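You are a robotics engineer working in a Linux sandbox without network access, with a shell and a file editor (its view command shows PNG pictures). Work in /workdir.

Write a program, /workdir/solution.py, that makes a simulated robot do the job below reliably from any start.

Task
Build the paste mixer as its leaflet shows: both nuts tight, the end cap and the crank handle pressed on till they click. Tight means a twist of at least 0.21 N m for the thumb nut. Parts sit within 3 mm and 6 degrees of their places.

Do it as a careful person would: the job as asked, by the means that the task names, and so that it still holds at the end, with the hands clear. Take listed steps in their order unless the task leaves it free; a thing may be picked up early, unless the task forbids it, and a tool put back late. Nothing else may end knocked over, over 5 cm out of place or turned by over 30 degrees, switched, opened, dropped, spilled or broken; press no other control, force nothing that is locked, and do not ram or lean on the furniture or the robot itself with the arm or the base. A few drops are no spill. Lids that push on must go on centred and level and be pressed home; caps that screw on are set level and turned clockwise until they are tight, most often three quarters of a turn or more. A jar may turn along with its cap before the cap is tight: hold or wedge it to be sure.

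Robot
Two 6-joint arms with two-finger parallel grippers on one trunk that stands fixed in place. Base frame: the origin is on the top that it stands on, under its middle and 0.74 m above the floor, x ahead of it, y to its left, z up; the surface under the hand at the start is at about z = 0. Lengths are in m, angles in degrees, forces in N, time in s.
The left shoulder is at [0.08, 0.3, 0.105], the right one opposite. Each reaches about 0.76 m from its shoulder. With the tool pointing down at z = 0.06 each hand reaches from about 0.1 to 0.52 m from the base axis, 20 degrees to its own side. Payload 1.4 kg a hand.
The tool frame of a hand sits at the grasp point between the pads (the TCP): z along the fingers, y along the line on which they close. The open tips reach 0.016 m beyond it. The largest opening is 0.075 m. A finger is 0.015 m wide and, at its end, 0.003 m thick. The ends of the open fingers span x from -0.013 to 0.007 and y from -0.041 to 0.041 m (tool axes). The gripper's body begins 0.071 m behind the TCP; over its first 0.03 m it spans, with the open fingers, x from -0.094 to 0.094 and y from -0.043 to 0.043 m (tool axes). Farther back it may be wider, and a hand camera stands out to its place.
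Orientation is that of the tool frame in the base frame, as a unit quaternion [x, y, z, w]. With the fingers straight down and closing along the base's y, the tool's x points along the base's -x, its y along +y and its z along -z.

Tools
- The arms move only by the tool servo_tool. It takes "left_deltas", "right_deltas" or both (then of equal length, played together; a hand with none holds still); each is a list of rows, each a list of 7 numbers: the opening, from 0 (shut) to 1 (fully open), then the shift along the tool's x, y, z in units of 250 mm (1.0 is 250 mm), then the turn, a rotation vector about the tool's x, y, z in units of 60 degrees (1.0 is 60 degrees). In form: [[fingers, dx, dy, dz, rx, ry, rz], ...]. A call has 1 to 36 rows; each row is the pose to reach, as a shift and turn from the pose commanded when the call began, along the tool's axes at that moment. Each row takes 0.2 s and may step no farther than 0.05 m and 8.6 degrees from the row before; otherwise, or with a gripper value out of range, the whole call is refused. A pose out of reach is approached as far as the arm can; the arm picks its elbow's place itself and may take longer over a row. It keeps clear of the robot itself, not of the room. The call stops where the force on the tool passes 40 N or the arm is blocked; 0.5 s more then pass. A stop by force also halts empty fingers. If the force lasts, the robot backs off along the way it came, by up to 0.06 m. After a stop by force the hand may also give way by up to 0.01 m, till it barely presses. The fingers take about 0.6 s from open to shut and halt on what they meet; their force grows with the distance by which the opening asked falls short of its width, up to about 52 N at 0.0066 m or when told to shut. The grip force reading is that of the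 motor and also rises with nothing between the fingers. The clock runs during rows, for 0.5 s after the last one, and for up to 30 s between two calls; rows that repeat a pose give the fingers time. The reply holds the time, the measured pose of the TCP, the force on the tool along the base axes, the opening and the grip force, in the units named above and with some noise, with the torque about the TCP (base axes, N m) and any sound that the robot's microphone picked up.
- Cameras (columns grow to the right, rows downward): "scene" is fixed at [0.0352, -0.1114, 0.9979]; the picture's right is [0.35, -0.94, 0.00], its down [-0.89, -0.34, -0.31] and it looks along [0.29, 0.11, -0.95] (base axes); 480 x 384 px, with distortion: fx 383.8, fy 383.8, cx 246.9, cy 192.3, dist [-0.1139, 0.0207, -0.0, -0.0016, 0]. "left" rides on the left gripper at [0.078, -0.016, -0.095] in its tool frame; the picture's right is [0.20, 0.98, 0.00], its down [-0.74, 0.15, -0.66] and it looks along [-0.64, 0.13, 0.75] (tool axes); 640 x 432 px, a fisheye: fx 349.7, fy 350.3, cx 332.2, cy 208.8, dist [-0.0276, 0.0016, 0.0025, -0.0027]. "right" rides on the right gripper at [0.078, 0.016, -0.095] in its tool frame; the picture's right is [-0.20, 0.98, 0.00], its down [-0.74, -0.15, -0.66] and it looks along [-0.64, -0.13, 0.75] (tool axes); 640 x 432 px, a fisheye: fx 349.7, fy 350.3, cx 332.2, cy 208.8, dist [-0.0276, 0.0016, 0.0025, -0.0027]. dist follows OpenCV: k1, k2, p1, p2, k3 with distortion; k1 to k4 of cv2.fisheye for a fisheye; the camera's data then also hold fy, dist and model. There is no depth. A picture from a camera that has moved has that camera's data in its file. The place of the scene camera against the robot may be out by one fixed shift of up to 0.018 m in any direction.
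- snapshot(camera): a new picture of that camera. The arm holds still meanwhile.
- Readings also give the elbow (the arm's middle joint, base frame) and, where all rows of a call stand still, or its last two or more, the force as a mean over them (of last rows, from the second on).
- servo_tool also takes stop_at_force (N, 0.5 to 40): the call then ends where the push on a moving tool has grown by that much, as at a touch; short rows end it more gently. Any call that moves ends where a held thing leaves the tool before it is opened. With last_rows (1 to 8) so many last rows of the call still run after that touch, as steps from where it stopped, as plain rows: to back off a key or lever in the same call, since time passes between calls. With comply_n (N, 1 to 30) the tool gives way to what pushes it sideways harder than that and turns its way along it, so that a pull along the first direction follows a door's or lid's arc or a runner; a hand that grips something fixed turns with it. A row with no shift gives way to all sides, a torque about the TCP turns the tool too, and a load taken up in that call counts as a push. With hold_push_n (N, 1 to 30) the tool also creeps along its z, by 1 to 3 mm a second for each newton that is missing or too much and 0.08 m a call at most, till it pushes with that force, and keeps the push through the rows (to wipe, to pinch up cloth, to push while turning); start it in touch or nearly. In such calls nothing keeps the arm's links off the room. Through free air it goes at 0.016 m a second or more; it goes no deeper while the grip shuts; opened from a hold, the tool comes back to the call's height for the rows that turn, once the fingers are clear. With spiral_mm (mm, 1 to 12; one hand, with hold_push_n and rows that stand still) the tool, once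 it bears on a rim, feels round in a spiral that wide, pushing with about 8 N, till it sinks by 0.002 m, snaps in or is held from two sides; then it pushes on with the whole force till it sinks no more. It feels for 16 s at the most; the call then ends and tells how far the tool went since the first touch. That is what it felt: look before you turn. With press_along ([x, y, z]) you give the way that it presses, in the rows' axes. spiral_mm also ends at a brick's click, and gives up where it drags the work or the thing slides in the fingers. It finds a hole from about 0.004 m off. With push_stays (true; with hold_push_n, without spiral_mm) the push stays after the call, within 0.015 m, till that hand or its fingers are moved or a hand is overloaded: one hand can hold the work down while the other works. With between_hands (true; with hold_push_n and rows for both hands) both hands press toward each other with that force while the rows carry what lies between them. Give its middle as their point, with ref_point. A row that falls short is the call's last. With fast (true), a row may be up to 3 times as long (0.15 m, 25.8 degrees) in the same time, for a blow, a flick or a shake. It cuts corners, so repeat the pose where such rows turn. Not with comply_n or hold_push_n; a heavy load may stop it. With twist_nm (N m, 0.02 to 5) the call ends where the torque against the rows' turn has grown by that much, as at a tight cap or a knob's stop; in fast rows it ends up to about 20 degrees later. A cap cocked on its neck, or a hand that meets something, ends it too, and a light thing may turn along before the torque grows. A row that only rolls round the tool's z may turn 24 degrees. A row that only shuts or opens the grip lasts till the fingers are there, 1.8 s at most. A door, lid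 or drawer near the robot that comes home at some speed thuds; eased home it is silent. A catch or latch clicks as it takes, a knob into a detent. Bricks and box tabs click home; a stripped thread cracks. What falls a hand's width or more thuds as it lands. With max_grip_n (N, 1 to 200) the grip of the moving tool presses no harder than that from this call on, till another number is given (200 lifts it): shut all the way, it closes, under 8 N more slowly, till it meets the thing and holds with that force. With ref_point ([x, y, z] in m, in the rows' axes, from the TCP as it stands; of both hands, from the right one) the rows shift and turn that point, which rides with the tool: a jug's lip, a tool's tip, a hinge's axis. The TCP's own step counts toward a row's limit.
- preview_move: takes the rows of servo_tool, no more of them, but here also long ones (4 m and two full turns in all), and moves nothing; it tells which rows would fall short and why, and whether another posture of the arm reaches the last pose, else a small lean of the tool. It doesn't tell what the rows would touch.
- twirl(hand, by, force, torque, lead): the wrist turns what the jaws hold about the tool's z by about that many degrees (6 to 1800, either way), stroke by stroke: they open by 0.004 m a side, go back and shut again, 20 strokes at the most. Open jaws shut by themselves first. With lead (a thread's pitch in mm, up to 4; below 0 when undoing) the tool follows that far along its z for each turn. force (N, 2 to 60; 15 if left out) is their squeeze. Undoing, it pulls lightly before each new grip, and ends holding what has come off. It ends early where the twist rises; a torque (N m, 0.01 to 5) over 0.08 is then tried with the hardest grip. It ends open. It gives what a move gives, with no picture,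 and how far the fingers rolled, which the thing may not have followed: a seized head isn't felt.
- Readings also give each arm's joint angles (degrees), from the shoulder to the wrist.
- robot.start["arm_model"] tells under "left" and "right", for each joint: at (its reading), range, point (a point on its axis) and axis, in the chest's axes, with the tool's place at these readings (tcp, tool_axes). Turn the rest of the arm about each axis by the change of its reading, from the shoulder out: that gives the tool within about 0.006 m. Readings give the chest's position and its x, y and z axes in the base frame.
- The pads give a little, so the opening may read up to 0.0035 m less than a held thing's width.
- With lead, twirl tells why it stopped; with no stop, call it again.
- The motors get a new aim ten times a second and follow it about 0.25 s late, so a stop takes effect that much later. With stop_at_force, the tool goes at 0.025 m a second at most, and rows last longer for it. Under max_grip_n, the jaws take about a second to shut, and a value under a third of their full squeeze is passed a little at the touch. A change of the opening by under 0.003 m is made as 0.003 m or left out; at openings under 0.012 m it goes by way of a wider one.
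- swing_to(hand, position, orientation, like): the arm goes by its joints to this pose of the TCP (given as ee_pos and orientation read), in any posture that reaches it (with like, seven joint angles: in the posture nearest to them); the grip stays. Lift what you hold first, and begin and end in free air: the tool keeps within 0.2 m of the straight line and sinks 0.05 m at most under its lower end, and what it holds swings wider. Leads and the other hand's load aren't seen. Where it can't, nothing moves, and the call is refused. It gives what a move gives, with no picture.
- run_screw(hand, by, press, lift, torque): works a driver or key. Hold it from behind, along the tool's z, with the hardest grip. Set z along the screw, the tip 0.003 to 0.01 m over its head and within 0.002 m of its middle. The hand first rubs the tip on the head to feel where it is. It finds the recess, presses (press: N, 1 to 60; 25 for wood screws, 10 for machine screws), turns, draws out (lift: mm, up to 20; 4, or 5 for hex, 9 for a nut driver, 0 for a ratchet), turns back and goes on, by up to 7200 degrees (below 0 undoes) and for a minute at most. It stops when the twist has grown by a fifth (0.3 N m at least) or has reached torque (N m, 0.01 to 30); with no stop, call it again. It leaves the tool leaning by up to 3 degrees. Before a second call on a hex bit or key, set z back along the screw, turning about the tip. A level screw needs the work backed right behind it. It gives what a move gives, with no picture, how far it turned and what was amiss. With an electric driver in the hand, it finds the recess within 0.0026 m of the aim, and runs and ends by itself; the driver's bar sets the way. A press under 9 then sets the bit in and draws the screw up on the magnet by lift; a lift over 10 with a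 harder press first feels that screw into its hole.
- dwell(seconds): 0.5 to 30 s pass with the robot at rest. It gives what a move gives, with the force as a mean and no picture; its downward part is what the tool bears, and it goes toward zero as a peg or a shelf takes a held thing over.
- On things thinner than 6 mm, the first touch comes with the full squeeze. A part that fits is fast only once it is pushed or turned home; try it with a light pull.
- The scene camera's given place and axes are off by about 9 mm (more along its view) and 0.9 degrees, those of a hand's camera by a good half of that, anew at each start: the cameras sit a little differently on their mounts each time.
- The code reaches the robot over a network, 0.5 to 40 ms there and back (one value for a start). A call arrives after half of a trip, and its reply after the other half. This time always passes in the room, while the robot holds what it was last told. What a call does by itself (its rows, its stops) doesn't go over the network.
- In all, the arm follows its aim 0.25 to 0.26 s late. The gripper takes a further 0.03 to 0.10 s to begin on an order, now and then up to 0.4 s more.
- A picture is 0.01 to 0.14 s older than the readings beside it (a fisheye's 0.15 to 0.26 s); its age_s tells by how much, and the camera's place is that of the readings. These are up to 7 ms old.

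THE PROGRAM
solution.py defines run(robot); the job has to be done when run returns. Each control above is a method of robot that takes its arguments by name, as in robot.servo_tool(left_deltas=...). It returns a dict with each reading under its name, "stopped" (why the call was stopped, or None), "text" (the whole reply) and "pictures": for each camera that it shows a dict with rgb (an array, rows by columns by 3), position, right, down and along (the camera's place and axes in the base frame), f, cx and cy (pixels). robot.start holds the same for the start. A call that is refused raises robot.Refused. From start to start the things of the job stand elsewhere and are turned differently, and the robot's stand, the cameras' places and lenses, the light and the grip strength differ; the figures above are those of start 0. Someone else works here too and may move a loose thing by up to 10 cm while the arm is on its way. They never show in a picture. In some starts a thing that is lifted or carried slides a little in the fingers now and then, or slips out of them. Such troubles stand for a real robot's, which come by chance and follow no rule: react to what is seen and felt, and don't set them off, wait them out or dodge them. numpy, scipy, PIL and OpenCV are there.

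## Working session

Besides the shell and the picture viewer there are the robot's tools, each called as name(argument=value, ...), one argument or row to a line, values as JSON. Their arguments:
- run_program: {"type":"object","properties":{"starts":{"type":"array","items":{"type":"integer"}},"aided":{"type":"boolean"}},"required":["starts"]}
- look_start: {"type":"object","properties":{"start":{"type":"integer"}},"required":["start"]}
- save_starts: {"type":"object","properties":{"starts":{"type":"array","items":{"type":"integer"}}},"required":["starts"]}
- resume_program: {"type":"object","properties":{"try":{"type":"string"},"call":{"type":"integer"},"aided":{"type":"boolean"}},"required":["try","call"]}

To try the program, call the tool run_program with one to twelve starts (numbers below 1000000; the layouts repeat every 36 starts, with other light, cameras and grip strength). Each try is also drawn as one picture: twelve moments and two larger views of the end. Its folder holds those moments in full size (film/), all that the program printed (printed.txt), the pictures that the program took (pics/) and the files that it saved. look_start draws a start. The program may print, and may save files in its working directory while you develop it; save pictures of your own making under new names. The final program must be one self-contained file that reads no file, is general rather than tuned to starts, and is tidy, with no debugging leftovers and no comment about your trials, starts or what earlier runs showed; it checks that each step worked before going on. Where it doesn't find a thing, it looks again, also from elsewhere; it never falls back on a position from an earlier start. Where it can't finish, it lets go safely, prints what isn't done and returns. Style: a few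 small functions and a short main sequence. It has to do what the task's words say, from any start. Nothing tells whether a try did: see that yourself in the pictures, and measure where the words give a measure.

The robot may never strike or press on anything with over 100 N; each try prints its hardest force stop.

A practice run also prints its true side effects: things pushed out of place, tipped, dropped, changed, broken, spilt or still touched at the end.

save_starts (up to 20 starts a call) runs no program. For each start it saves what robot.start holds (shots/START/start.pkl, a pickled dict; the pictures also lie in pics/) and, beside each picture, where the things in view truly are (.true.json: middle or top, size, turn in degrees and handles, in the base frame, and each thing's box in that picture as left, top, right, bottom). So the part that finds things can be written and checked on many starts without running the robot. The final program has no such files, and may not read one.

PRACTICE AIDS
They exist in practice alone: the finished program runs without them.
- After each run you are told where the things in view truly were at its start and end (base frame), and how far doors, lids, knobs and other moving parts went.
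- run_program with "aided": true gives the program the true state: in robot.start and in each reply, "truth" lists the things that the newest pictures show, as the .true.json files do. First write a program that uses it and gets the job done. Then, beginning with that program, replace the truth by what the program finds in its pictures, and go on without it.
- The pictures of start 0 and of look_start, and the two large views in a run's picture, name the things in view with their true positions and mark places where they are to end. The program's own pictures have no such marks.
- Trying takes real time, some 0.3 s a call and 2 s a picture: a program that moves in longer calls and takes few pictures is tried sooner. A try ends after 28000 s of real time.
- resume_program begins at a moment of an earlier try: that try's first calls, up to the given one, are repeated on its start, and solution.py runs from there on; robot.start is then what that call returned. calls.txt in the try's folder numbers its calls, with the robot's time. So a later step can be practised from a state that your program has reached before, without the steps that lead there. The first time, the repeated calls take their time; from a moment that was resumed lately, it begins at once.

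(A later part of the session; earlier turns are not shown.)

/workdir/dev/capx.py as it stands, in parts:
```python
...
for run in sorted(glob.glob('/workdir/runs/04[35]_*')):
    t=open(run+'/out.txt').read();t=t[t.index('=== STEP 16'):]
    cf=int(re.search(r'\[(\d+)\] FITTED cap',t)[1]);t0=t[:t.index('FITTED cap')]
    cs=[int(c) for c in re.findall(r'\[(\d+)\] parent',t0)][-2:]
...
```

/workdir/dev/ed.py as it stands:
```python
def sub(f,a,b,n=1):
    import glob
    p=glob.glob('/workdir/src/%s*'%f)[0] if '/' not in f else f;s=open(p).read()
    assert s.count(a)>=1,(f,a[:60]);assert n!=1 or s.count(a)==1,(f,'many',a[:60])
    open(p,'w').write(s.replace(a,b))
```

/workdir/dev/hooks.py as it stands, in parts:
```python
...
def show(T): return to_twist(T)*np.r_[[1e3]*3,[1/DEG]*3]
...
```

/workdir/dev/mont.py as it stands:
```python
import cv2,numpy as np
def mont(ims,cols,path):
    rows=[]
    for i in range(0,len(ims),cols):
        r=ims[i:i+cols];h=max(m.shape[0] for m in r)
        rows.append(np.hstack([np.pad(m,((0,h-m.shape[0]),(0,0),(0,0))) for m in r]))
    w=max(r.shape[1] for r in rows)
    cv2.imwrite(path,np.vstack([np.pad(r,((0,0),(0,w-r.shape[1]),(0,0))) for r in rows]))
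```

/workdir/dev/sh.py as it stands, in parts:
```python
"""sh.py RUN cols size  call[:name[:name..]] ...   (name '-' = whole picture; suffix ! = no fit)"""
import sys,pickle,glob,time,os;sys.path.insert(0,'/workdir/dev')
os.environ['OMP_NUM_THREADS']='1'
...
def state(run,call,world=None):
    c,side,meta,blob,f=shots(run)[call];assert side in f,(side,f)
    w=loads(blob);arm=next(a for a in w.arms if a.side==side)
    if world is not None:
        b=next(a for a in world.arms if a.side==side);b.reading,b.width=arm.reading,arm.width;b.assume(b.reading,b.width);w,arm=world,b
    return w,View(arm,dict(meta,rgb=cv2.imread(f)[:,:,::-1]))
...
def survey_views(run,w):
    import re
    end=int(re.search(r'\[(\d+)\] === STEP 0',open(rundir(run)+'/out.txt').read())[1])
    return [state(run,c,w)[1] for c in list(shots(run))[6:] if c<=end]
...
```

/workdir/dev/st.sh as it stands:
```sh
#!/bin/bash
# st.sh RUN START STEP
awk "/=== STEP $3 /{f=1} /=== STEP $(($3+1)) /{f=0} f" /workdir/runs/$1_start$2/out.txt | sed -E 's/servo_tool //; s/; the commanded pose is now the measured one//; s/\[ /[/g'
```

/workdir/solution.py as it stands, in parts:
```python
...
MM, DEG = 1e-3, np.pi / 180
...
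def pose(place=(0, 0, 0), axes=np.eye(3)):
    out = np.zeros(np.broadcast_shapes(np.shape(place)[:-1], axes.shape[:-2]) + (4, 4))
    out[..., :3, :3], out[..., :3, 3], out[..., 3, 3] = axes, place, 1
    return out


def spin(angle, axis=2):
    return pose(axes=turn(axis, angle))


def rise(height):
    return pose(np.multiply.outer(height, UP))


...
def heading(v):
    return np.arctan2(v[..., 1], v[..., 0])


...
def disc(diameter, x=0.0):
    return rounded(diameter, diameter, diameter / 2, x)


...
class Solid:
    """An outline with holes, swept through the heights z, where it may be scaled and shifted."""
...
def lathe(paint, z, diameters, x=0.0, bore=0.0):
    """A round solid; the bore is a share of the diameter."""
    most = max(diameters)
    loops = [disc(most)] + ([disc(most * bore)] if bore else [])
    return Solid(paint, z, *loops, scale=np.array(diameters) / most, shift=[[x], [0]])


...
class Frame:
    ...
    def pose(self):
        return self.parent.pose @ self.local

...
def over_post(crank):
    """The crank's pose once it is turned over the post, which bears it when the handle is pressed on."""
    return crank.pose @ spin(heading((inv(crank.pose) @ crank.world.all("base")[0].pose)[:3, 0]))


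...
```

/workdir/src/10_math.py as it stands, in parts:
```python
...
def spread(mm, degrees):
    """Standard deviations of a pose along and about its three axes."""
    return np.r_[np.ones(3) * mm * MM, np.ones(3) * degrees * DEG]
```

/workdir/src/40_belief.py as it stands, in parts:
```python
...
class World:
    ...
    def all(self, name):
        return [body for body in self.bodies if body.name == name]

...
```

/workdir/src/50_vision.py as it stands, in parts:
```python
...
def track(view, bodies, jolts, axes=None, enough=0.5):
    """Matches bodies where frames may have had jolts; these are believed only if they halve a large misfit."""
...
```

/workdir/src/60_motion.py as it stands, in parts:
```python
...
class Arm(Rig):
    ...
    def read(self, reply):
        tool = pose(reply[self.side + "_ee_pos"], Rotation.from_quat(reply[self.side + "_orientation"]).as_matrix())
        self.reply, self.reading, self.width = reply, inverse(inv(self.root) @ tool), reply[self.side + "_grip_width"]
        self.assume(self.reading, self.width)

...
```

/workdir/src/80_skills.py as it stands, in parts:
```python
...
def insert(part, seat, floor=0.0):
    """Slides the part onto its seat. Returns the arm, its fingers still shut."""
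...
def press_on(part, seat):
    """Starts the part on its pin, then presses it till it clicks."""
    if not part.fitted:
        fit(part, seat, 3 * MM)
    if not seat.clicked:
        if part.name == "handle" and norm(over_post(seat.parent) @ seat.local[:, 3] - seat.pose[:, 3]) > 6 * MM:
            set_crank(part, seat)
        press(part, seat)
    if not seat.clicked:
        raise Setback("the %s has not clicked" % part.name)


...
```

```bash
cd /workdir && dev/st.sh 052 398 17 | grep -v " rub " | cut -c1-160 | sed -n 1,40p; dev/st.sh 052 398 17 | grep " rub " | head -10;  dev/st.sh 052 408 17 | cut -c1-160 | sed -n 1,30p; python3 dev/sh.py 052_start407 4 340 1124:crank:handle 1128:crank 1145:crank 1164:crank 1182:crank 1201:crank 1218:crank
```

```text
[1065] === STEP 17 handle t 1219 real 1861 cpu 111
[1065] plan handle right cost 7.4 stop 12 tilt 55 aside 0
[1070] seen 0.80
[1073] seen 0.61
[1078] gripped handle width 20.6 off [6.1 -4.6 -4. ] | err [1.4 -4.9 -0.9] tilt 90/90
[1081] held 0.42 [0. 0. -0.1 0. 0. 0. ] w 20.6 mixer 0.81 | -
[1087] plan handle right cost 2.4 2 tilt 43 aside 0
[1091] seen 0.91
[1094] seen 0.86
[1099] gripped handle width 20.8 off [-4.2 -5.8 -0.6] | err [-5. -0.6 0.6] tilt 90/90
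[1102] held 0.94 [0.1 -0.2 -0.1 0.3 0.2 0.1] w 20.8 mixer 1.00 | err [0.2 -0. -0.4] tilt 90/90
[1106] held 0.89 [0.1 0. -0.2 -0. -0.1 0. ] w 20.8 mixer 0.63 | err [0.9 2. 3. ] tilt 4/4
[1106] parent 0.81 [0.7 0.9 49. -0.2 1.9 0.3] | err [1.2 0.9 1. ] tilt 4/4 dyaw 0
[1111] held 0.84 [0.1 -0. -0.1 0.1 -0. 0.1] w 20.8 mixer 0.68 | err [0.8 1.1 2.6] tilt 3/3
[1111] parent 0.78 [0.6 0.5 49. -0.2 1.8 0.2] | err [1.1 0.5 1.1] tilt 3/4 dyaw 0
[1112] lined up [4.5 -0.9 23.5]
[1114] sunk [5.2 -1. 20.6] skew [0. 0. 0.] [0.6, 1.0, 3.4] | err [0.6 0.1 2.1] tilt 3/3
[1127] held 0.81 [0.2 0. -0.1 0. 0.2 0. ] w 20.8 mixer 0.55 | err [1.3 2.1 2.7] tilt 3/3
[1127] parent 0.80 [0.8 1. 49. -0.7 1.9 0.3] | err [1.4 1.1 1. ] tilt 4/5 dyaw 0
[1130] sunk [4.7 -0.7 20.9] skew [0. 0. 0.] [0.4, 0.5, 2.0] | err [0.5 -0.3 3.3] tilt 3/3
[1143] held 0.86 [0.1 0. -0. 0.2 1. 0.3] w 20.8 mixer 0.59 | err [2.1 1.7 3.4] tilt 3/2
[1143] parent 0.76 [1. 0.9 49. -0.7 1.8 0.2] | err [0.5 1. 1.1] tilt 4/5 dyaw 0
[1149] sunk [3.5 2.7 20.8] skew [0.8 1.3 0. ] [0.2, 2.0, 1.8] | err [1.1 0.4 2.4] tilt 4/3
[1162] held 0.99 [0.1 -0.1 0.1 0.7 1.3 0.6] w 20.8 mixer 0.57 | err [1. 2.5 3.1] tilt 4/3
[1162] parent 0.72 [0.9 1.1 49. -1. 1.8 0.4] | err [1.4 1.4 1.1] tilt 4/5 dyaw -1
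[1167] sunk [2.9 -1.8 20.5] skew [-0.8 -1.3 0. ] [0.4, 1.6, 2.6] | err [0.2 0.3 2.9] tilt 3/4
[1178] sunk [3. 0.4 2.9] skew [-0.8 -1.3 0. ] [0.2, 2.3, 3.6] | err [1.1 1.5 2.4] tilt 4/4
[1182] crank 0.83 [63.7 1.9 135.5 -2.9 5.2 6.2] | err [0.8 1. 0.4] tilt 6/6 dyaw -1
[1182] FITTED handle 0.80 [0.7 -0.3 3.7 0.3 0.5 -0. ] | err [0.7 1.8 3. ] tilt 6/6
[1182] press the handle right cost 1.1 tilt 25
[1185] aim [-1.2 0.1 -2.1] 0.96
[1190] press 3 [2. -1.7 -0.9] [-6.4, -4.6, -2.8] [(0.148, -83.0, 7), (0.157, 115.0, 7)]
[1191] press 6 [3. -1.9 -1.3] [-5.0, -4.1, -0.4] [(0.148, -83.0, 8), (0.157, 114.0, 8)]
[1192] press 9 [3.3 -1.8 -1.5] [2.8, 2.4, 9.0] [(0.148, -83.0, 9), (0.156, 114.0, 9)]
[1193] press 12 [3.7 -2. -2.4] [-1.3, -1.6, 7.5] [(0.148, -83.0, 9), (0.156, 114.0, 9)]
[1194] press 15 [4.5 -2.2 -2.7] [0.8, 0.9, 11.9] [(0.147, -83.0, 9), (0.156, 114.0, 10)]
[1195] press 18 [4.9 -1.8 -3.2] [-0.3, -1.0, 12.4] [(0.147, -82.0, 10), (0.156, 114.0, 11)]
[1196] press 21 [5.4 -2.1 -3.8] [-0.7, -1.1, 13.0] [(0.147, -82.0, 10), (0.156, 114.0, 12)]
[1197] press 24 [5.3 -2.3 -4.7] [-2.6, -2.5, 15.1] [(0.147, -81.0, 10), (0.156, 114.0, 12)]
[1198] press 27 [6.2 -3.1 -5. ] [0.1, -0.6, 18.9] [(0.147, -81.0, 11), (0.155, 113.0, 13)]
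[1115] rub [5.4 -1.2 20.6 0.2 -0.8 -0.1]
[1116] rub [2.9 -3.1 20.5 -0.4 -0.5 -0.2]
[1117] rub [4. -0.4 20.5 0.3 -0.5 -0.4]
[1118] rub [2.9 -0. 20.2 0.1 -0.3 -0.1]
[1119] rub [4.3 -3.4 20.7 -0.5 -0.8 -0.5]
[1120] rub [1.9 0.9 19.8 0.2 -0.1 0.2]
[1121] rub [3.9 -4. 21. -0.3 -0.5 -0.5]
[1122] rub [3.2 0.6 20.1 0.3 -0.5 0. ]
[1123] rub [1.6 -1.7 20.3 -0.2 0. -0.1]
[1124] rub [5.2 -1.7 20.7 -0.2 -0.6 -0.3]
[1057] === STEP 17 handle t 1193 real 1933 cpu 88
[1057] plan handle left cost 2.9 2 tilt 46 aside 0
[1061] seen 0.89
[1064] seen 0.75
[1074] gripped handle width 20.8 off [-0. -0.4 -1. ] | -
[1077] held 0.86 [-0.4 0. -0.1 -0. 0.1 -0. ] w 20.8 mixer 0.75 | -
[1081] held 0.84 [0.1 0.1 0.3 -0.6 2.7 -0.8] w 20.8 mixer 0.74 | -
[1081] parent 0.80 [-0.2 0.6 48.9 -0. 1.9 0.3] | err [2.8 1.5 0.8] tilt 4/3 dyaw 0
[1086] held 0.80 [0.1 -0. -0.2 -0.1 0.4 -0.1] w 20.8 mixer 0.67 | -
[1086] parent 0.76 [-0.2 0.9 48.9 -0. 1.8 0.4] | err [2.8 1.7 0.8] tilt 4/3 dyaw 0
[1091] lined up [0.4 0.3 23.2]
[1093] sunk [2.6 -2.9 19.1] skew [0. -0. 0.] [0.5, -2.0, 3.3] | -
[1094] rub [1.1 -0.4 19.7 -0.4 -0. 0.1]
[1095] rub [-1.2 -3.1 19.2 -0.9 0.3 -0.4]
[1096] rub [1.8 -0.4 19.5 -0.5 -0.2 -0.1]
[1097] rub [-0.7 -0.4 19.6 -0.5 0.1 -0.1]
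[1098] rub [1. -2.2 19.2 -0.6 0. 0.1]
[1099] rub [-0.6 0.2 19.3 -0.2 0.6 0.1]
[1100] rub [-0.3 -2.9 19.3 -0.8 0.1 -0.2]
[1101] rub [0.8 1. 19.6 -0.3 0.1 -0. ]
[1102] rub [-1.5 -1.3 19.1 -0.2 0.3 -0.2]
[1103] rub [1.7 -0.7 19.4 -0.3 -0.1 0. ]
[1106] held 0.85 [0.2 -0. -0.4 -0.1 0.4 -0.1] w 20.8 mixer 0.71 | -
[1106] parent 0.81 [-0.1 0.8 48.9 -0.1 1.8 0. ] | err [-0.1 1.5 0.8] tilt 4/5 dyaw 1
[1112] sunk [1.7 -1.3 1.7] skew [0. -0. 0.] [0.3, -1.5, 2.4] | -
[1116] crank 0.79 [62.4 1.7 135.3 -1.6 4.4 -1.1] | err [0.4 0.7 0.7] tilt 5/5 dyaw -0
[1116] FITTED handle 0.74 [0.2 -0.4 3. 0.3 0.2 -0. ] | -
[1116] press the handle right cost 1.6 tilt 20
[1120] aim [-0.6 -0.4 -2.3] 0.79
[1126] press 3 [-1. -0.9 -0.9] [-1.1, -1.2, -0.6] [(0.148, -93.0, 6)]
```

View /workdir/view/m.png

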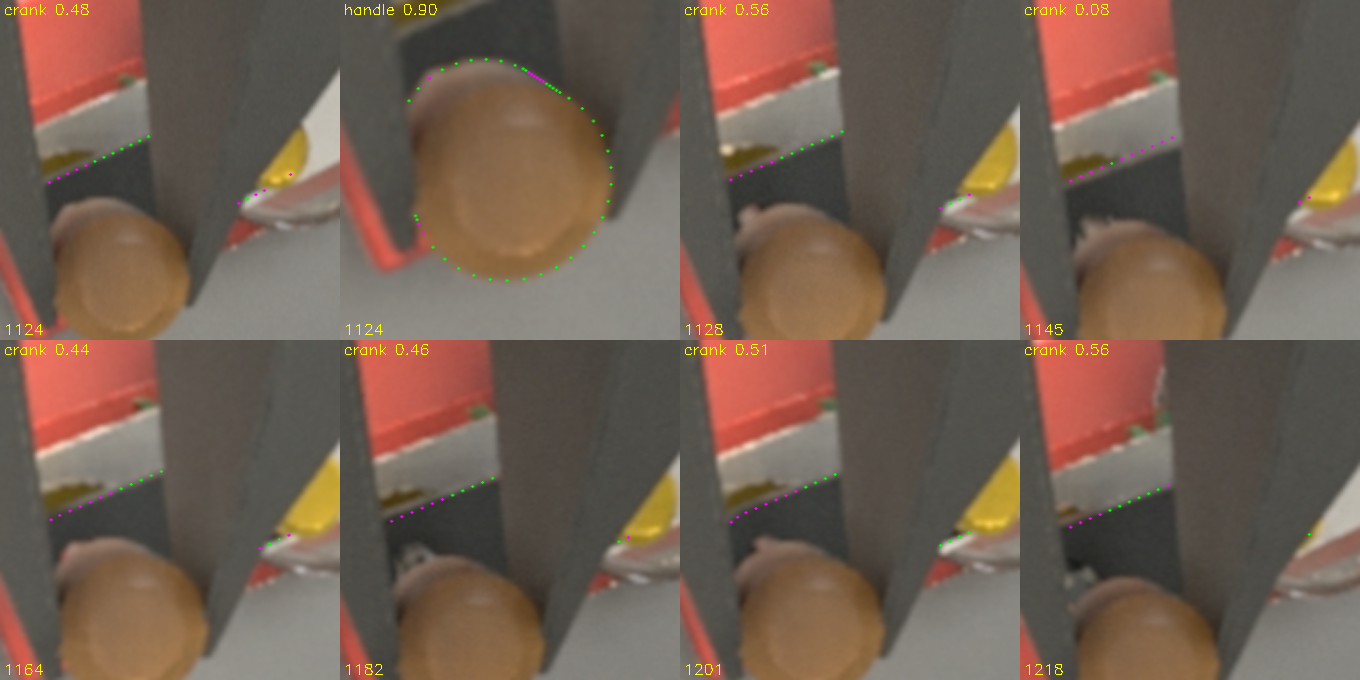

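```bash
cd /workdir && cat > /tmp/t.py <<'E'
import sys; sys.path.insert(0,'/workdir/dev')
import sh
from sh import *
import re
sh.note=lambda *a:None
for d in sorted(glob.glob('/workdir/runs/05[012]_*')):
    txt=open(d+'/out.txt').read()
    if '=== STEP 17' not in txt: continue
    txt=txt[txt.index('=== STEP 16'):txt.index('=== STEP 17')]
    c=int(re.findall(r'\[(\d+)\] FITTED cap',txt)[-1])
    tr=re.findall(r'press \d+ .*?\[\(0.14\d, (\S+), (\d+)\)',txt)
    by=float(re.findall(r'BOWL.* (\S+) \d+\n',open(d+'/out.txt').read())[-1])
    w,v=state(d,c); crank=w.all('crank')[0]; base=w.all('base')[0]
    mixer=w.framework
    track(v,mixer,{mixer[0]: spread([2, 2, 0], [0, 0, 1]), v.arm.hand: spread([2, 2, 1], 0.6)})
    a0=show(inv(base.pose)@crank.pose).round(1)
    s=track(v,[crank],{crank:spread([1.5, 1.5, 0.3], [2, 2, 6])})
    print(d[-12:],c,a0,'>',show(inv(base.pose)@crank.pose).round(1),'%.2f'%s,'true',tr and ((float(tr[-1][0])-by+90)%180-90,tr[-1][1]))
E
python3 /tmp/t.py
```

```text
050_start324 1015 [ 63.1  -0.  135.4   0.1   4.2  -0.4] > [ 62.2   0.2 135.4   0.    4.4   0.3] 0.62 true (0.0, '2')
050_start331 1027 [ 62.6   0.2 135.    0.2   4.3  -0.6] > [ 61.8  -0.3 135.    0.4   3.6   0.4] 0.94 true (0.0, '2')
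050_start336 1069 [ 63.    0.2 135.6  -0.    4.1  -0.3] > [ 61.5   0.4 135.6   0.    3.9   1.8] 0.62 true (1.0, '2')
050_start339 1088 [ 63.6   0.2 135.7   0.2   3.8  -0. ] > [ 61.9  -0.3 135.7   0.2   3.3   0.6] 0.81 true (1.0, '2')
050_start348 1079 [ 61.7   0.5 135.2  -1.1   3.9  -0.3] > [ 61.9   0.1 135.2  -1.    3.6  -1. ] 0.83 true (0.0, '4')
050_start350 1036 [ 63.8   0.6 135.   -0.9   5.7  -3.7] > [ 62.1   0.2 135.   -0.6   4.8  -2.1] 0.61 true (-3.0, '2')
050_start352 1280 [ 63.1  -0.1 135.5   0.1   3.8  -0.1] > [ 61.6   0.2 135.4  -0.    3.    0.2] 0.89 true (0.0, '3')
050_start354 1041 [ 63.2   0.7 135.2   0.3   4.2  -0.3] > [ 62.3   0.8 135.2   0.3   4.1   0.1] 0.69 true (0.0, '2')
050_start355 1072 [ 61.7   0.2 135.5  -0.2   3.9  -0. ] > [ 60.6  -0.2 135.5  -0.1   3.4   1.1] 0.95 true (1.0, '3')
050_start356 1023 [ 62.9  -0.4 135.3   0.4   4.2  -0.1] > [ 61.6  -0.1 135.4   0.2   3.3  -0.2] 0.88 true (-1.0, '3')
051_start160 1008 [ 64.4   0.8 135.3   0.2   5.3  -0.5] > [ 64.3   0.1 135.2   0.5   4.6   1.3] 0.65 true (0.0, '3')
051_start357 1071 [ 64.3   0.6 135.5   0.2   4.3   0.1] > [ 63.6   0.2 135.4   0.6   5.3   1.8] 0.66 true (0.0, '2')
051_start359 1048 [ 62.7   0.7 135.5  -0.3   2.8  -3. ] > [ 61.4  -0.  135.5   0.1   2.4  -1. ] 0.81 true (0.0, '2')
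051_start361 1102 [ 62.7   0.6 135.4   0.    4.2   0.2] > [ 61.1   0.1 135.5   0.1   2.8   0.5] 0.91 true (0.0, '2')
051_start364 981 [ 63.3   0.9 135.3  -0.3   4.4  -2.5] > [ 61.7   0.6 135.4  -0.1   3.5  -0.2] 0.65 true (0.0, '2')
051_start366 1006 [ 62.    0.7 135.5  -0.2   3.7  -0.2] > [ 61.5   0.4 135.4  -0.1   3.8  -0.1] 0.92 true (0.0, '2')
051_start369 977 [ 63.4  -0.4 135.5   0.1   4.   -0.3] > [ 62.9   0.3 135.5  -0.1   4.7   1.5] 0.64 true (0.0, '2')
051_start373 1089 [ 62.8   0.5 135.4   0.2   3.8   0.8] > [ 61.2   0.5 135.4   0.1   3.6   1.5] 0.90 true (1.0, '2')
051_start377 1072 [ 62.4   0.1 135.5   0.3   4.5  -0. ] > [ 61.6   0.2 135.5   0.3   4.    0.8] 0.95 true (1.0, '4')
051_start380 1076 [ 63.7  -0.6 135.4  -0.2   3.8   0.5] > [ 63.5  -0.3 135.4  -0.3   3.9   1.2] 0.62 true (1.0, '2')
051_start382 1034 [ 64.    0.4 135.2  -0.1   4.   -0.1] > [ 62.    0.1 135.4  -0.1   3.5   1.1] 0.63 true (1.0, '2')
051_start394 1059 [ 63.    0.2 135.3   0.3   4.6  -0.2] > [ 63.    0.4 135.3   0.1   4.8  -0.6] 0.87 true (0.0, '4')
052_start361 1045 [ 63.7   0.3 134.8   0.2   4.7  -3. ] > [ 63.3   0.4 134.9   0.2   4.2  -1. ] 0.94 true (-1.0, '2')
052_start398 1065 [ 63.5   1.  135.4  -0.1   3.7  -0.4] > [ 62.4   0.6 135.3   0.    4.   -0.1] 0.96 true (0.0, '2')
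052_start399 1030 [ 62.4   0.3 135.4   0.2   3.7   0.2] > [ 61.7  -0.1 135.3   0.1   3.2   0.5] 0.83 true (0.0, '2')
052_start401 1105 [ 63.3   0.4 135.3   0.2   4.   -0.1] > [ 62.2   0.1 135.4   0.2   3.6  -0. ] 0.92 true (0.0, '3')
052_start403 1032 [ 63.8   0.9 135.4  -0.1   4.2  -0.6] > [ 63.1   0.6 135.4  -0.1   4.2  -1. ] 0.81 true (0.0, '3')
052_start404 1028 [ 63.7   0.4 135.4   0.1   5.8  -0.8] > [ 63.4   0.3 135.4   0.    5.3  -0.1] 0.81 true (0.0, '3')
052_start406 1067 [ 64.5   0.1 135.5  -0.1   4.8  -2.6] > [ 61.   -0.4 135.7  -0.    3.5  -0.2] 0.83 true (-1.0, '2')
052_start407 1103 [ 62.6   0.5 135.3  -0.2   4.1  -0.3] > [ 62.8   0.3 135.2  -0.2   4.6  -1.2] 0.93 true (0.0, '5')
052_start408 1057 [ 62.    0.5 135.3  -0.1   4.2  -0.4] > [ 60.7   0.5 135.3  -0.2   3.5   0.5] 0.75 true (0.0, '3')
052_start410 1016 [ 63.4   0.2 135.6  -0.1   4.   -0.5] > [ 62.8   0.1 135.5  -0.    5.    0.6] 0.74 true (-1.0, '2')
052_start411 1134 [ 63.    0.1 135.8   0.1   3.6   0.4] > [ 61.5  -0.1 135.8  -0.1   2.9   1.1] 0.91 true (1.0, '2')
052_start412 1002 [ 63.3  -0.2 135.5   0.1   3.9   0. ] > [ 62.2  -0.2 135.5   0.2   4.4   1.6] 0.66 true (0.0, '3')
```

```bash
cd /workdir && sed -i 's/seat.pose\[:, 3\]) > 6 \* MM/seat.pose[:, 3]) > 4 * MM/' src/80_skills.py && cat src/00_head.py src/10_math.py src/20_kin.py src/30_shapes.py dev/final.py
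```

```text
"""Builds the paste mixer as its leaflet shows.

The hand cameras match outlines of the parts to their pictures. One Kalman filter keeps the poses of all parts
and the errors of both arms. Each part is found, gripped, lined up by sight, eased home by feel and checked.
"""
import cv2
import numpy as np
from numpy.lib.stride_tricks import sliding_window_view
from numpy.linalg import inv, norm
from scipy.ndimage import gaussian_filter1d
from scipy.spatial.transform import Rotation

MM, DEG = 1e-3, np.pi / 180
UP = np.array([0.0, 0.0, 1.0])
RANDOM = np.random.default_rng(0)


class Setback(Exception):
    """A step did not work out and has to be tried afresh."""
# ---------------------------------------------------------------- poses

def turn(axis, angle):
    """Rotation matrices about the x, y or z axis (0, 1, 2)."""
    out = np.zeros(np.shape(angle) + (3, 3))
    i, j = (axis + 1) % 3, (axis + 2) % 3
    out[..., axis, axis] = 1
    out[..., i, i] = out[..., j, j] = np.cos(angle)
    out[..., j, i], out[..., i, j] = np.sin(angle), -np.sin(angle)
    return out


def pose(place=(0, 0, 0), axes=np.eye(3)):
    out = np.zeros(np.broadcast_shapes(np.shape(place)[:-1], axes.shape[:-2]) + (4, 4))
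    out[..., :3, :3], out[..., :3, 3], out[..., 3, 3] = axes, place, 1
    return out


def spin(angle, axis=2):
    return pose(axes=turn(axis, angle))


def rise(height):
    return pose(np.multiply.outer(height, UP))


def from_twist(twist):
    return pose(twist[..., :3], Rotation.from_rotvec(twist[..., 3:]).as_matrix())


def to_twist(T):
    return np.concatenate([T[..., :3, 3], Rotation.from_matrix(T[..., :3, :3]).as_rotvec()], -1)


def adjoint(T):
    R = T[:3, :3]
    return np.block([[R, np.cross(T[:3, 3], R.T).T], [0 * R, R]])


def moved(T, points):
    return np.atleast_2d(points) @ np.swapaxes(T[..., :3, :3], -1, -2) + T[..., None, :3, 3]


def unit(v):
    return v / (norm(v, axis=-1, keepdims=True) + 1e-12)


def heading(v):
    return np.arctan2(v[..., 1], v[..., 0])


def wrapped(angle, period):
    return (angle + period / 2) % period - period / 2


def spread(mm, degrees):
    """Standard deviations of a pose along and about its three axes."""
    return np.r_[np.ones(3) * mm * MM, np.ones(3) * degrees * DEG]
# ---------------------------------------------------------------- arm kinematics, from the arm's first joint

HIP, UPPER, FORE, NECK, CROOK = 0.02, 0.264, 0.25224, 0.074, 13.76 * DEG
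HAND, PAD = np.array([[44, 0, 166.3], [2, 0, 11]]) * MM
STIFFNESS = np.array([100, 100, 100, 10, 10, 10])
LOW, HIGH = np.radians([[-135, -80, 25, -88, -88, -118], [135, 115, 172, 88, 88, 118]])
MOUNT = {"left": from_twist(np.array([0.0787, -0.0167, -0.0953, -0.5992, -0.488, 1.3038])),
         "right": from_twist(np.array([0.078, 0.0162, -0.0955, -0.5147, -0.6326, 1.69]))}


def chain(q):
    """A point on each joint's axis, each axis, and the tool pose."""
    yaw = turn(2, q[..., 0])
    lean = np.cumsum(q[..., 1:4], -1) - [0, CROOK, 0]
    points = [0 * yaw[..., 0], HIP * yaw[..., 0]]
    for k, length in enumerate((UPPER, FORE, NECK)):
        link = yaw @ turn(1, lean[..., k])
        points.append(points[-1] + length * link[..., 2])
    tool = link @ turn(0, q[..., 4]) @ turn(2, q[..., 5])
    axes = [yaw[..., 2]] + 3 * [yaw[..., 1]] + [link[..., 0], tool[..., 2]]
    return np.stack(points + points[-1:], -2), np.stack(axes, -2), pose(points[-1] + tool @ HAND, tool)


def forward(q):
    return chain(q)[2]


def inverse(T):
    wrist = T[..., :3, 3] - T[..., :3, :3] @ HAND
    R = turn(2, -heading(wrist)) @ T[..., :3, :3]
    lean = np.arctan2(R[..., 0, 2], R[..., 2, 2]) % (2 * np.pi)
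    out = norm(wrist[..., :2], axis=-1) - HIP - NECK * np.sin(lean)
    up = wrist[..., 2] - NECK * np.cos(lean)
    bend = np.arccos(np.clip((out**2 + up**2 - UPPER**2 - FORE**2) / (2 * UPPER * FORE), -1, 1))
    shoulder = np.arctan2(out, up) - np.arctan2(FORE * np.sin(bend), UPPER + FORE * np.cos(bend))
    return np.stack([heading(wrist), shoulder, bend + CROOK, lean - shoulder - bend - CROOK,
                     -np.arcsin(np.clip(R[..., 1, 2], -1, 1)), np.arctan2(R[..., 1, 0], R[..., 1, 1])], -1)


def levers(q):
    """The lever with which the hand's weight bends each joint."""
    points, axes, tool = chain(q)
    weight = points[..., -1:, :] + 0.05 * tool[..., None, :3, 2]
    return np.cross(weight - points, axes)[..., 2]


def lead_for(q, force):
    """By how much the soft joints have to be led for the pads to exert a force."""
    points, axes, tool = chain(q)
    return np.cross(axes, moved(tool, PAD) - points) @ force / STIFFNESS


def fold(q):
    """The gap between the hand and its own upper arm and shoulder; it errs on the safe side."""
    points, _, tool = chain(q)
    balls = np.array([[86, 0, -103, 35], [-6, 0, -84, 50], [-78, 0, -84, 45], [0, 0, 0, 25]]) * MM
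    hand, upper = moved(tool, balls[:, :3]) - points[..., 1:2, :], unit(points[..., 2:3, :] - points[..., 1:2, :])
    beside = hand - upper * np.clip(np.sum(hand * upper, -1, keepdims=True), 0, UPPER)
    return (np.minimum(norm(beside, axis=-1) - 38 * MM, norm(hand, axis=-1) - 80 * MM) - balls[:, 3]).min(-1)


def slack(q):
    return np.minimum(q - LOW, HIGH - q).min(-1)
# ---------------------------------------------------------------- shapes, in mm

GREY, BLACK, SHADE, GLOSS = (110, 110, 110), (38, 38, 40), (70, 70, 66), None
WHITE, PAPER, IVORY, WOOD = (165, 165, 160), (145, 145, 140), (160, 155, 135), (135, 90, 50)
RED, GREEN, BLUE = (145, 45, 42), (50, 100, 62), (35, 70, 125)
BRASS, BRONZE, YELLOW = (155, 122, 45), (112, 66, 22), (170, 140, 28)


def rounded(length, width, radius, x=0.0):
    """Outline of a rectangle with round corners."""
    count = int(np.clip(3 + 0.6 * radius, 3, 16))
    angle = (np.arange(4 * count) + 0.5) / count * np.pi / 2
    ray = np.c_[np.cos(angle), np.sin(angle)]
    return [x, 0] + np.sign(ray) * [length / 2 - radius, width / 2 - radius] + radius * ray


def disc(diameter, x=0.0):
    return rounded(diameter, diameter, diameter / 2, x)


def box(length, width, x=0.0):
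    return np.array([[1, 1], [-1, 1], [-1, -1], [1, -1]]) * [length / 2, width / 2] + [x, 0]


def cog(teeth, tooth):
    flank = np.array(tooth) + [1.5 * teeth, 0]
    tooth = np.vstack([flank * [1, -1], flank[::-1]])
    return np.vstack([tooth @ turn(2, -2 * np.pi * k / teeth)[:2, :2] for k in range(teeth)])


class Solid:
    """An outline with holes, swept through the heights z, where it may be scaled and shifted."""

    def __init__(self, paint, z, *loops, scale=1.0, shift=0.0):
        self.paint, self.z = paint, np.array(z) * MM
        self.args = (paint, z, *loops), dict(scale=scale, shift=shift)  #DEV
        self.scale, self.shift = (np.ones((2, len(z))) * scale).T, (np.ones((2, len(z))) * shift).T * MM
        loops = [loop[::-1 if k else 1] * MM for k, loop in enumerate(loops)]
        self.corner, self.cell = loops[0].min(0) - 2 * MM, max(0.25 * MM, np.ptp(loops[0], axis=0).max() / 700)
        self.mask = np.zeros(((np.ptp(loops[0], axis=0) + 4 * MM) / self.cell).astype(int)[::-1], np.uint8)
        cv2.fillPoly(self.mask, [np.int32(np.round((loop - self.corner) / self.cell)) for loop in loops], 1)
        outer, inner = (cv2.distanceTransform(m, cv2.DIST_L2, 5) for m in (1 - self.mask, self.mask))
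        self.field = (outer - inner) * self.cell
        skins = [np.dstack([loop * self.scale[:, None] + self.shift[:, None], np.outer(self.z, np.ones(len(loop)))])
                 for loop in loops]
        self.low, self.high = skins[0].min((0, 1)), skins[0].max((0, 1))
        edges = np.vstack([self.edges_of(skin) for skin in skins])
        step = np.clip(norm(self.high - self.low) / 30, 1.5 * MM, 3.5 * MM)
        counts = np.maximum(1, np.round(norm(edges[:, 1], axis=1) / step)).astype(int)
        edges = np.repeat(edges, counts, 0)
        self.points = edges[:, 0] + edges[:, 1] * np.concatenate([(np.arange(n) + 0.5) / n for n in counts])[:, None]
        self.tangents, self.faces = edges[:, 1] / np.repeat(counts, counts)[:, None], edges[:, 2:]

    @staticmethod
    def edges_of(skin):
        """Each edge of a swept loop: its start, its run and the normals of the two faces that meet there."""
        around, upward = np.roll(skin, -1, 1) - skin, np.diff(skin, axis=0)
        wall = unit(np.cross(around[:-1], upward))
        faces = np.vstack([0 * wall[:1] - UP, wall, 0 * wall[:1] + UP])
        rings = np.stack([skin, around, faces[:-1], faces[1:]], 2)
        ribs = np.stack([skin[:-1], upward, wall, np.roll(wall, 1, 1)], 2)
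        return np.vstack([rings, ribs]).reshape(-1, 4, 3)

    def outline(self, eye):
        """Points, tangents and outward normals of the silhouette."""
        sight = eye - self.points
        on = np.einsum("nij,nj->ni", self.faces, sight).prod(1) < 0
        normals = unit(np.cross(self.tangents[on], sight[on]))
        normals *= np.sign(np.sum(normals * self.faces[on].sum(1), 1, keepdims=True))
        return self.points[on], self.tangents[on], normals

    def gap(self, points):
        """Rough distance to the surface, negative inside."""
        z = points[..., 2]
        scale, shift = (np.stack([np.interp(z, self.z, v) for v in a.T], -1) for a in (self.scale, self.shift))
        cell = ((points[..., :2] - shift) / scale - self.corner) / self.cell
        near = np.clip(cell, 0, np.array(self.field.shape[::-1]) - 1)
        index = np.round(near).astype(int)
        flat = self.field[index[..., 1], index[..., 0]] * scale.min(-1) + norm((cell - near) * scale, axis=-1) * self.cell
        tall = np.maximum(self.z[0] - z, z - self.z[-1])
        return np.where((flat > 0) & (tall > 0), np.hypot(flat, tall), np.maximum(flat, tall))

    def hit(self, eye, points):
        """Where the rays from the eye through the points first meet the solid; 1 is at the point."""
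        rays = points - eye + 1e-12
        a, b = (self.low - eye) / rays, (self.high - eye) / rays
        enter, leave = np.maximum(np.minimum(a, b).max(1), 0), np.maximum(a, b).min(1)
        out, meets = np.full(len(points), np.inf), enter < leave
        if meets.any():
            along = np.linspace(enter[meets] + 1e-5, leave[meets] - 1e-5, 14, axis=1)
            out[meets] = np.where(self.gap(eye + along[..., None] * rays[meets, None]) < 0, along, np.inf).min(1)
        return out


class Glass(Solid):
    """A glass rim shows as a dark band where its wall is seen edge-on, and not at all elsewhere."""

    def outline(self, eye):
        points, tangents, normals = super().outline(eye)
        out, sight = unit(points * [1, 1, 0]), eye - points
        slope = np.sum(sight * out, 1) / sight[:, 2]
        on = np.abs(slope - 0.05) < 0.5
        return (points + 5 * MM * np.maximum(slope, 0)[:, None] * out)[on], tangents[on], normals[on]


def lathe(paint, z, diameters, x=0.0, bore=0.0):
    """A round solid; the bore is a share of the diameter."""
    most = max(diameters)
    loops = [disc(most)] + ([disc(most * bore)] if bore else [])
    return Solid(paint, z, *loops, scale=np.array(diameters) / most, shift=[[x], [0]])
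import glob,re,ast,builtins
parts=[]
for f in sorted(glob.glob('/workdir/src/*.py')):
    parts.append(''.join(l for l in open(f) if '#DEV' not in l).strip('\n')+'\n')
s='\n\n'.join(parts)
def rep(a,b):
    global s
    assert s.count(a)==1,a
    s=s.replace(a,b)
rep('if first < 0 and not any','if not any')
rep('for k, (name, skill, seat) in enumerate(steps(world)):','for name, skill, seat in steps(world):')
rep('        shares = [match(view, finger)[0] for finger in arm.fingers]\n','        for body in arm.fingers:\n            match(view, body)\n')
open('/workdir/solution.py','w').write(s)
t=ast.parse(s)
stored={n.id for n in ast.walk(t) if isinstance(n,ast.Name) and isinstance(n.ctx,ast.Store)}|{n.name for n in ast.walk(t) if isinstance(n,(ast.FunctionDef,ast.ClassDef))}|{n.arg for n in ast.walk(t) if isinstance(n,ast.arg)}|{(n.asname or n.name) for n in ast.walk(t) if isinstance(n,ast.alias)}|{n.name for n in ast.walk(t) if isinstance(n,ast.ExceptHandler)}
loaded={n.id for n in ast.walk(t) if isinstance(n,ast.Name) and isinstance(n.ctx,ast.Load)}
attrs={n.attr for n in ast.walk(t) if isinstance(n,ast.Attribute) and isinstance(n.ctx,ast.Load)}
sattrs={n.attr for n in ast.walk(t) if isinstance(n,ast.Attribute) and isinstance(n.ctx,ast.Store)}
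print('undefined',loaded-stored-set(dir(builtins)))
print('unused',stored-loaded-attrs)
print('attrs never read',sattrs-attrs)
print(len(s.splitlines()),'lines; longest',max(map(len,s.splitlines())))
print(re.findall(r'.*\b(?:note|truth|DEV|open\(|pickle|tilts\(|checkpoint|resume)\b.*',s))
```

```bash
cd /workdir && python3 - <<'E'
import sys; sys.path.insert(0,'/workdir/dev')
from ed import sub
sub('80','''        if part.name == "handle" and norm(over_post(seat.parent) @ seat.local[:, 3] - seat.pose[:, 3]) > 4 * MM:
''','''        if part.name == "handle" and abs(off_post(seat.parent)) > 5 * DEG:
''')
sub('80','''def over_post(crank):
    """The crank's pose once it is turned over the post, which bears it when the handle is pressed on."""
    return crank.pose @ spin(heading((inv(crank.pose) @ crank.world.all("base")[0].pose)[:3, 0]))
''','''def off_post(crank):
    """The turn that brings the crank over the post, which bears it when the handle is pressed on."""
    return heading((inv(crank.pose) @ crank.world.all("base")[0].pose)[:3, 0])
''')
sub('80','rise(MM) @ over_post(crank) @ inv','rise(MM) @ crank.pose @ spin(off_post(crank)) @ inv')
sub('80','over_post(crank) @ spin(-7','crank.pose @ spin(off_post(crank)) @ spin(-7')
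sub('30','''def lathe(paint, z, diameters, x=0.0, bore=0.0):
    """A round solid; the bore is a share of the diameter."""
    most = max(diameters)
    loops = [disc(most)] + ([disc(most * bore)] if bore else [])
    return Solid(paint, z, *loops, scale=np.array(diameters) / most, shift=[[x], [0]])
''','''def lathe(paint, z, diameters, x=0.0):
    """A round solid."""
    most = max(diameters)
    return Solid(paint, z, disc(most), scale=np.array(diameters) / most, shift=[[x], [0]])
''')
E
grep -n "bore" src/*.py; python3 dev/final.py && cp solution.py bak/final_053.py && cp -r src bak/src_053 && python3 -c "import solution"
```

```text
src/35_kit.py:15:def tube(paint, z, diameter, bore):
src/35_kit.py:16:    return [Solid(paint, z, disc(diameter)), hole(paint, z[1], bore)]
undefined set()
unused {None, '_'}
attrs never read set()
2097 lines; longest 129
[]
```

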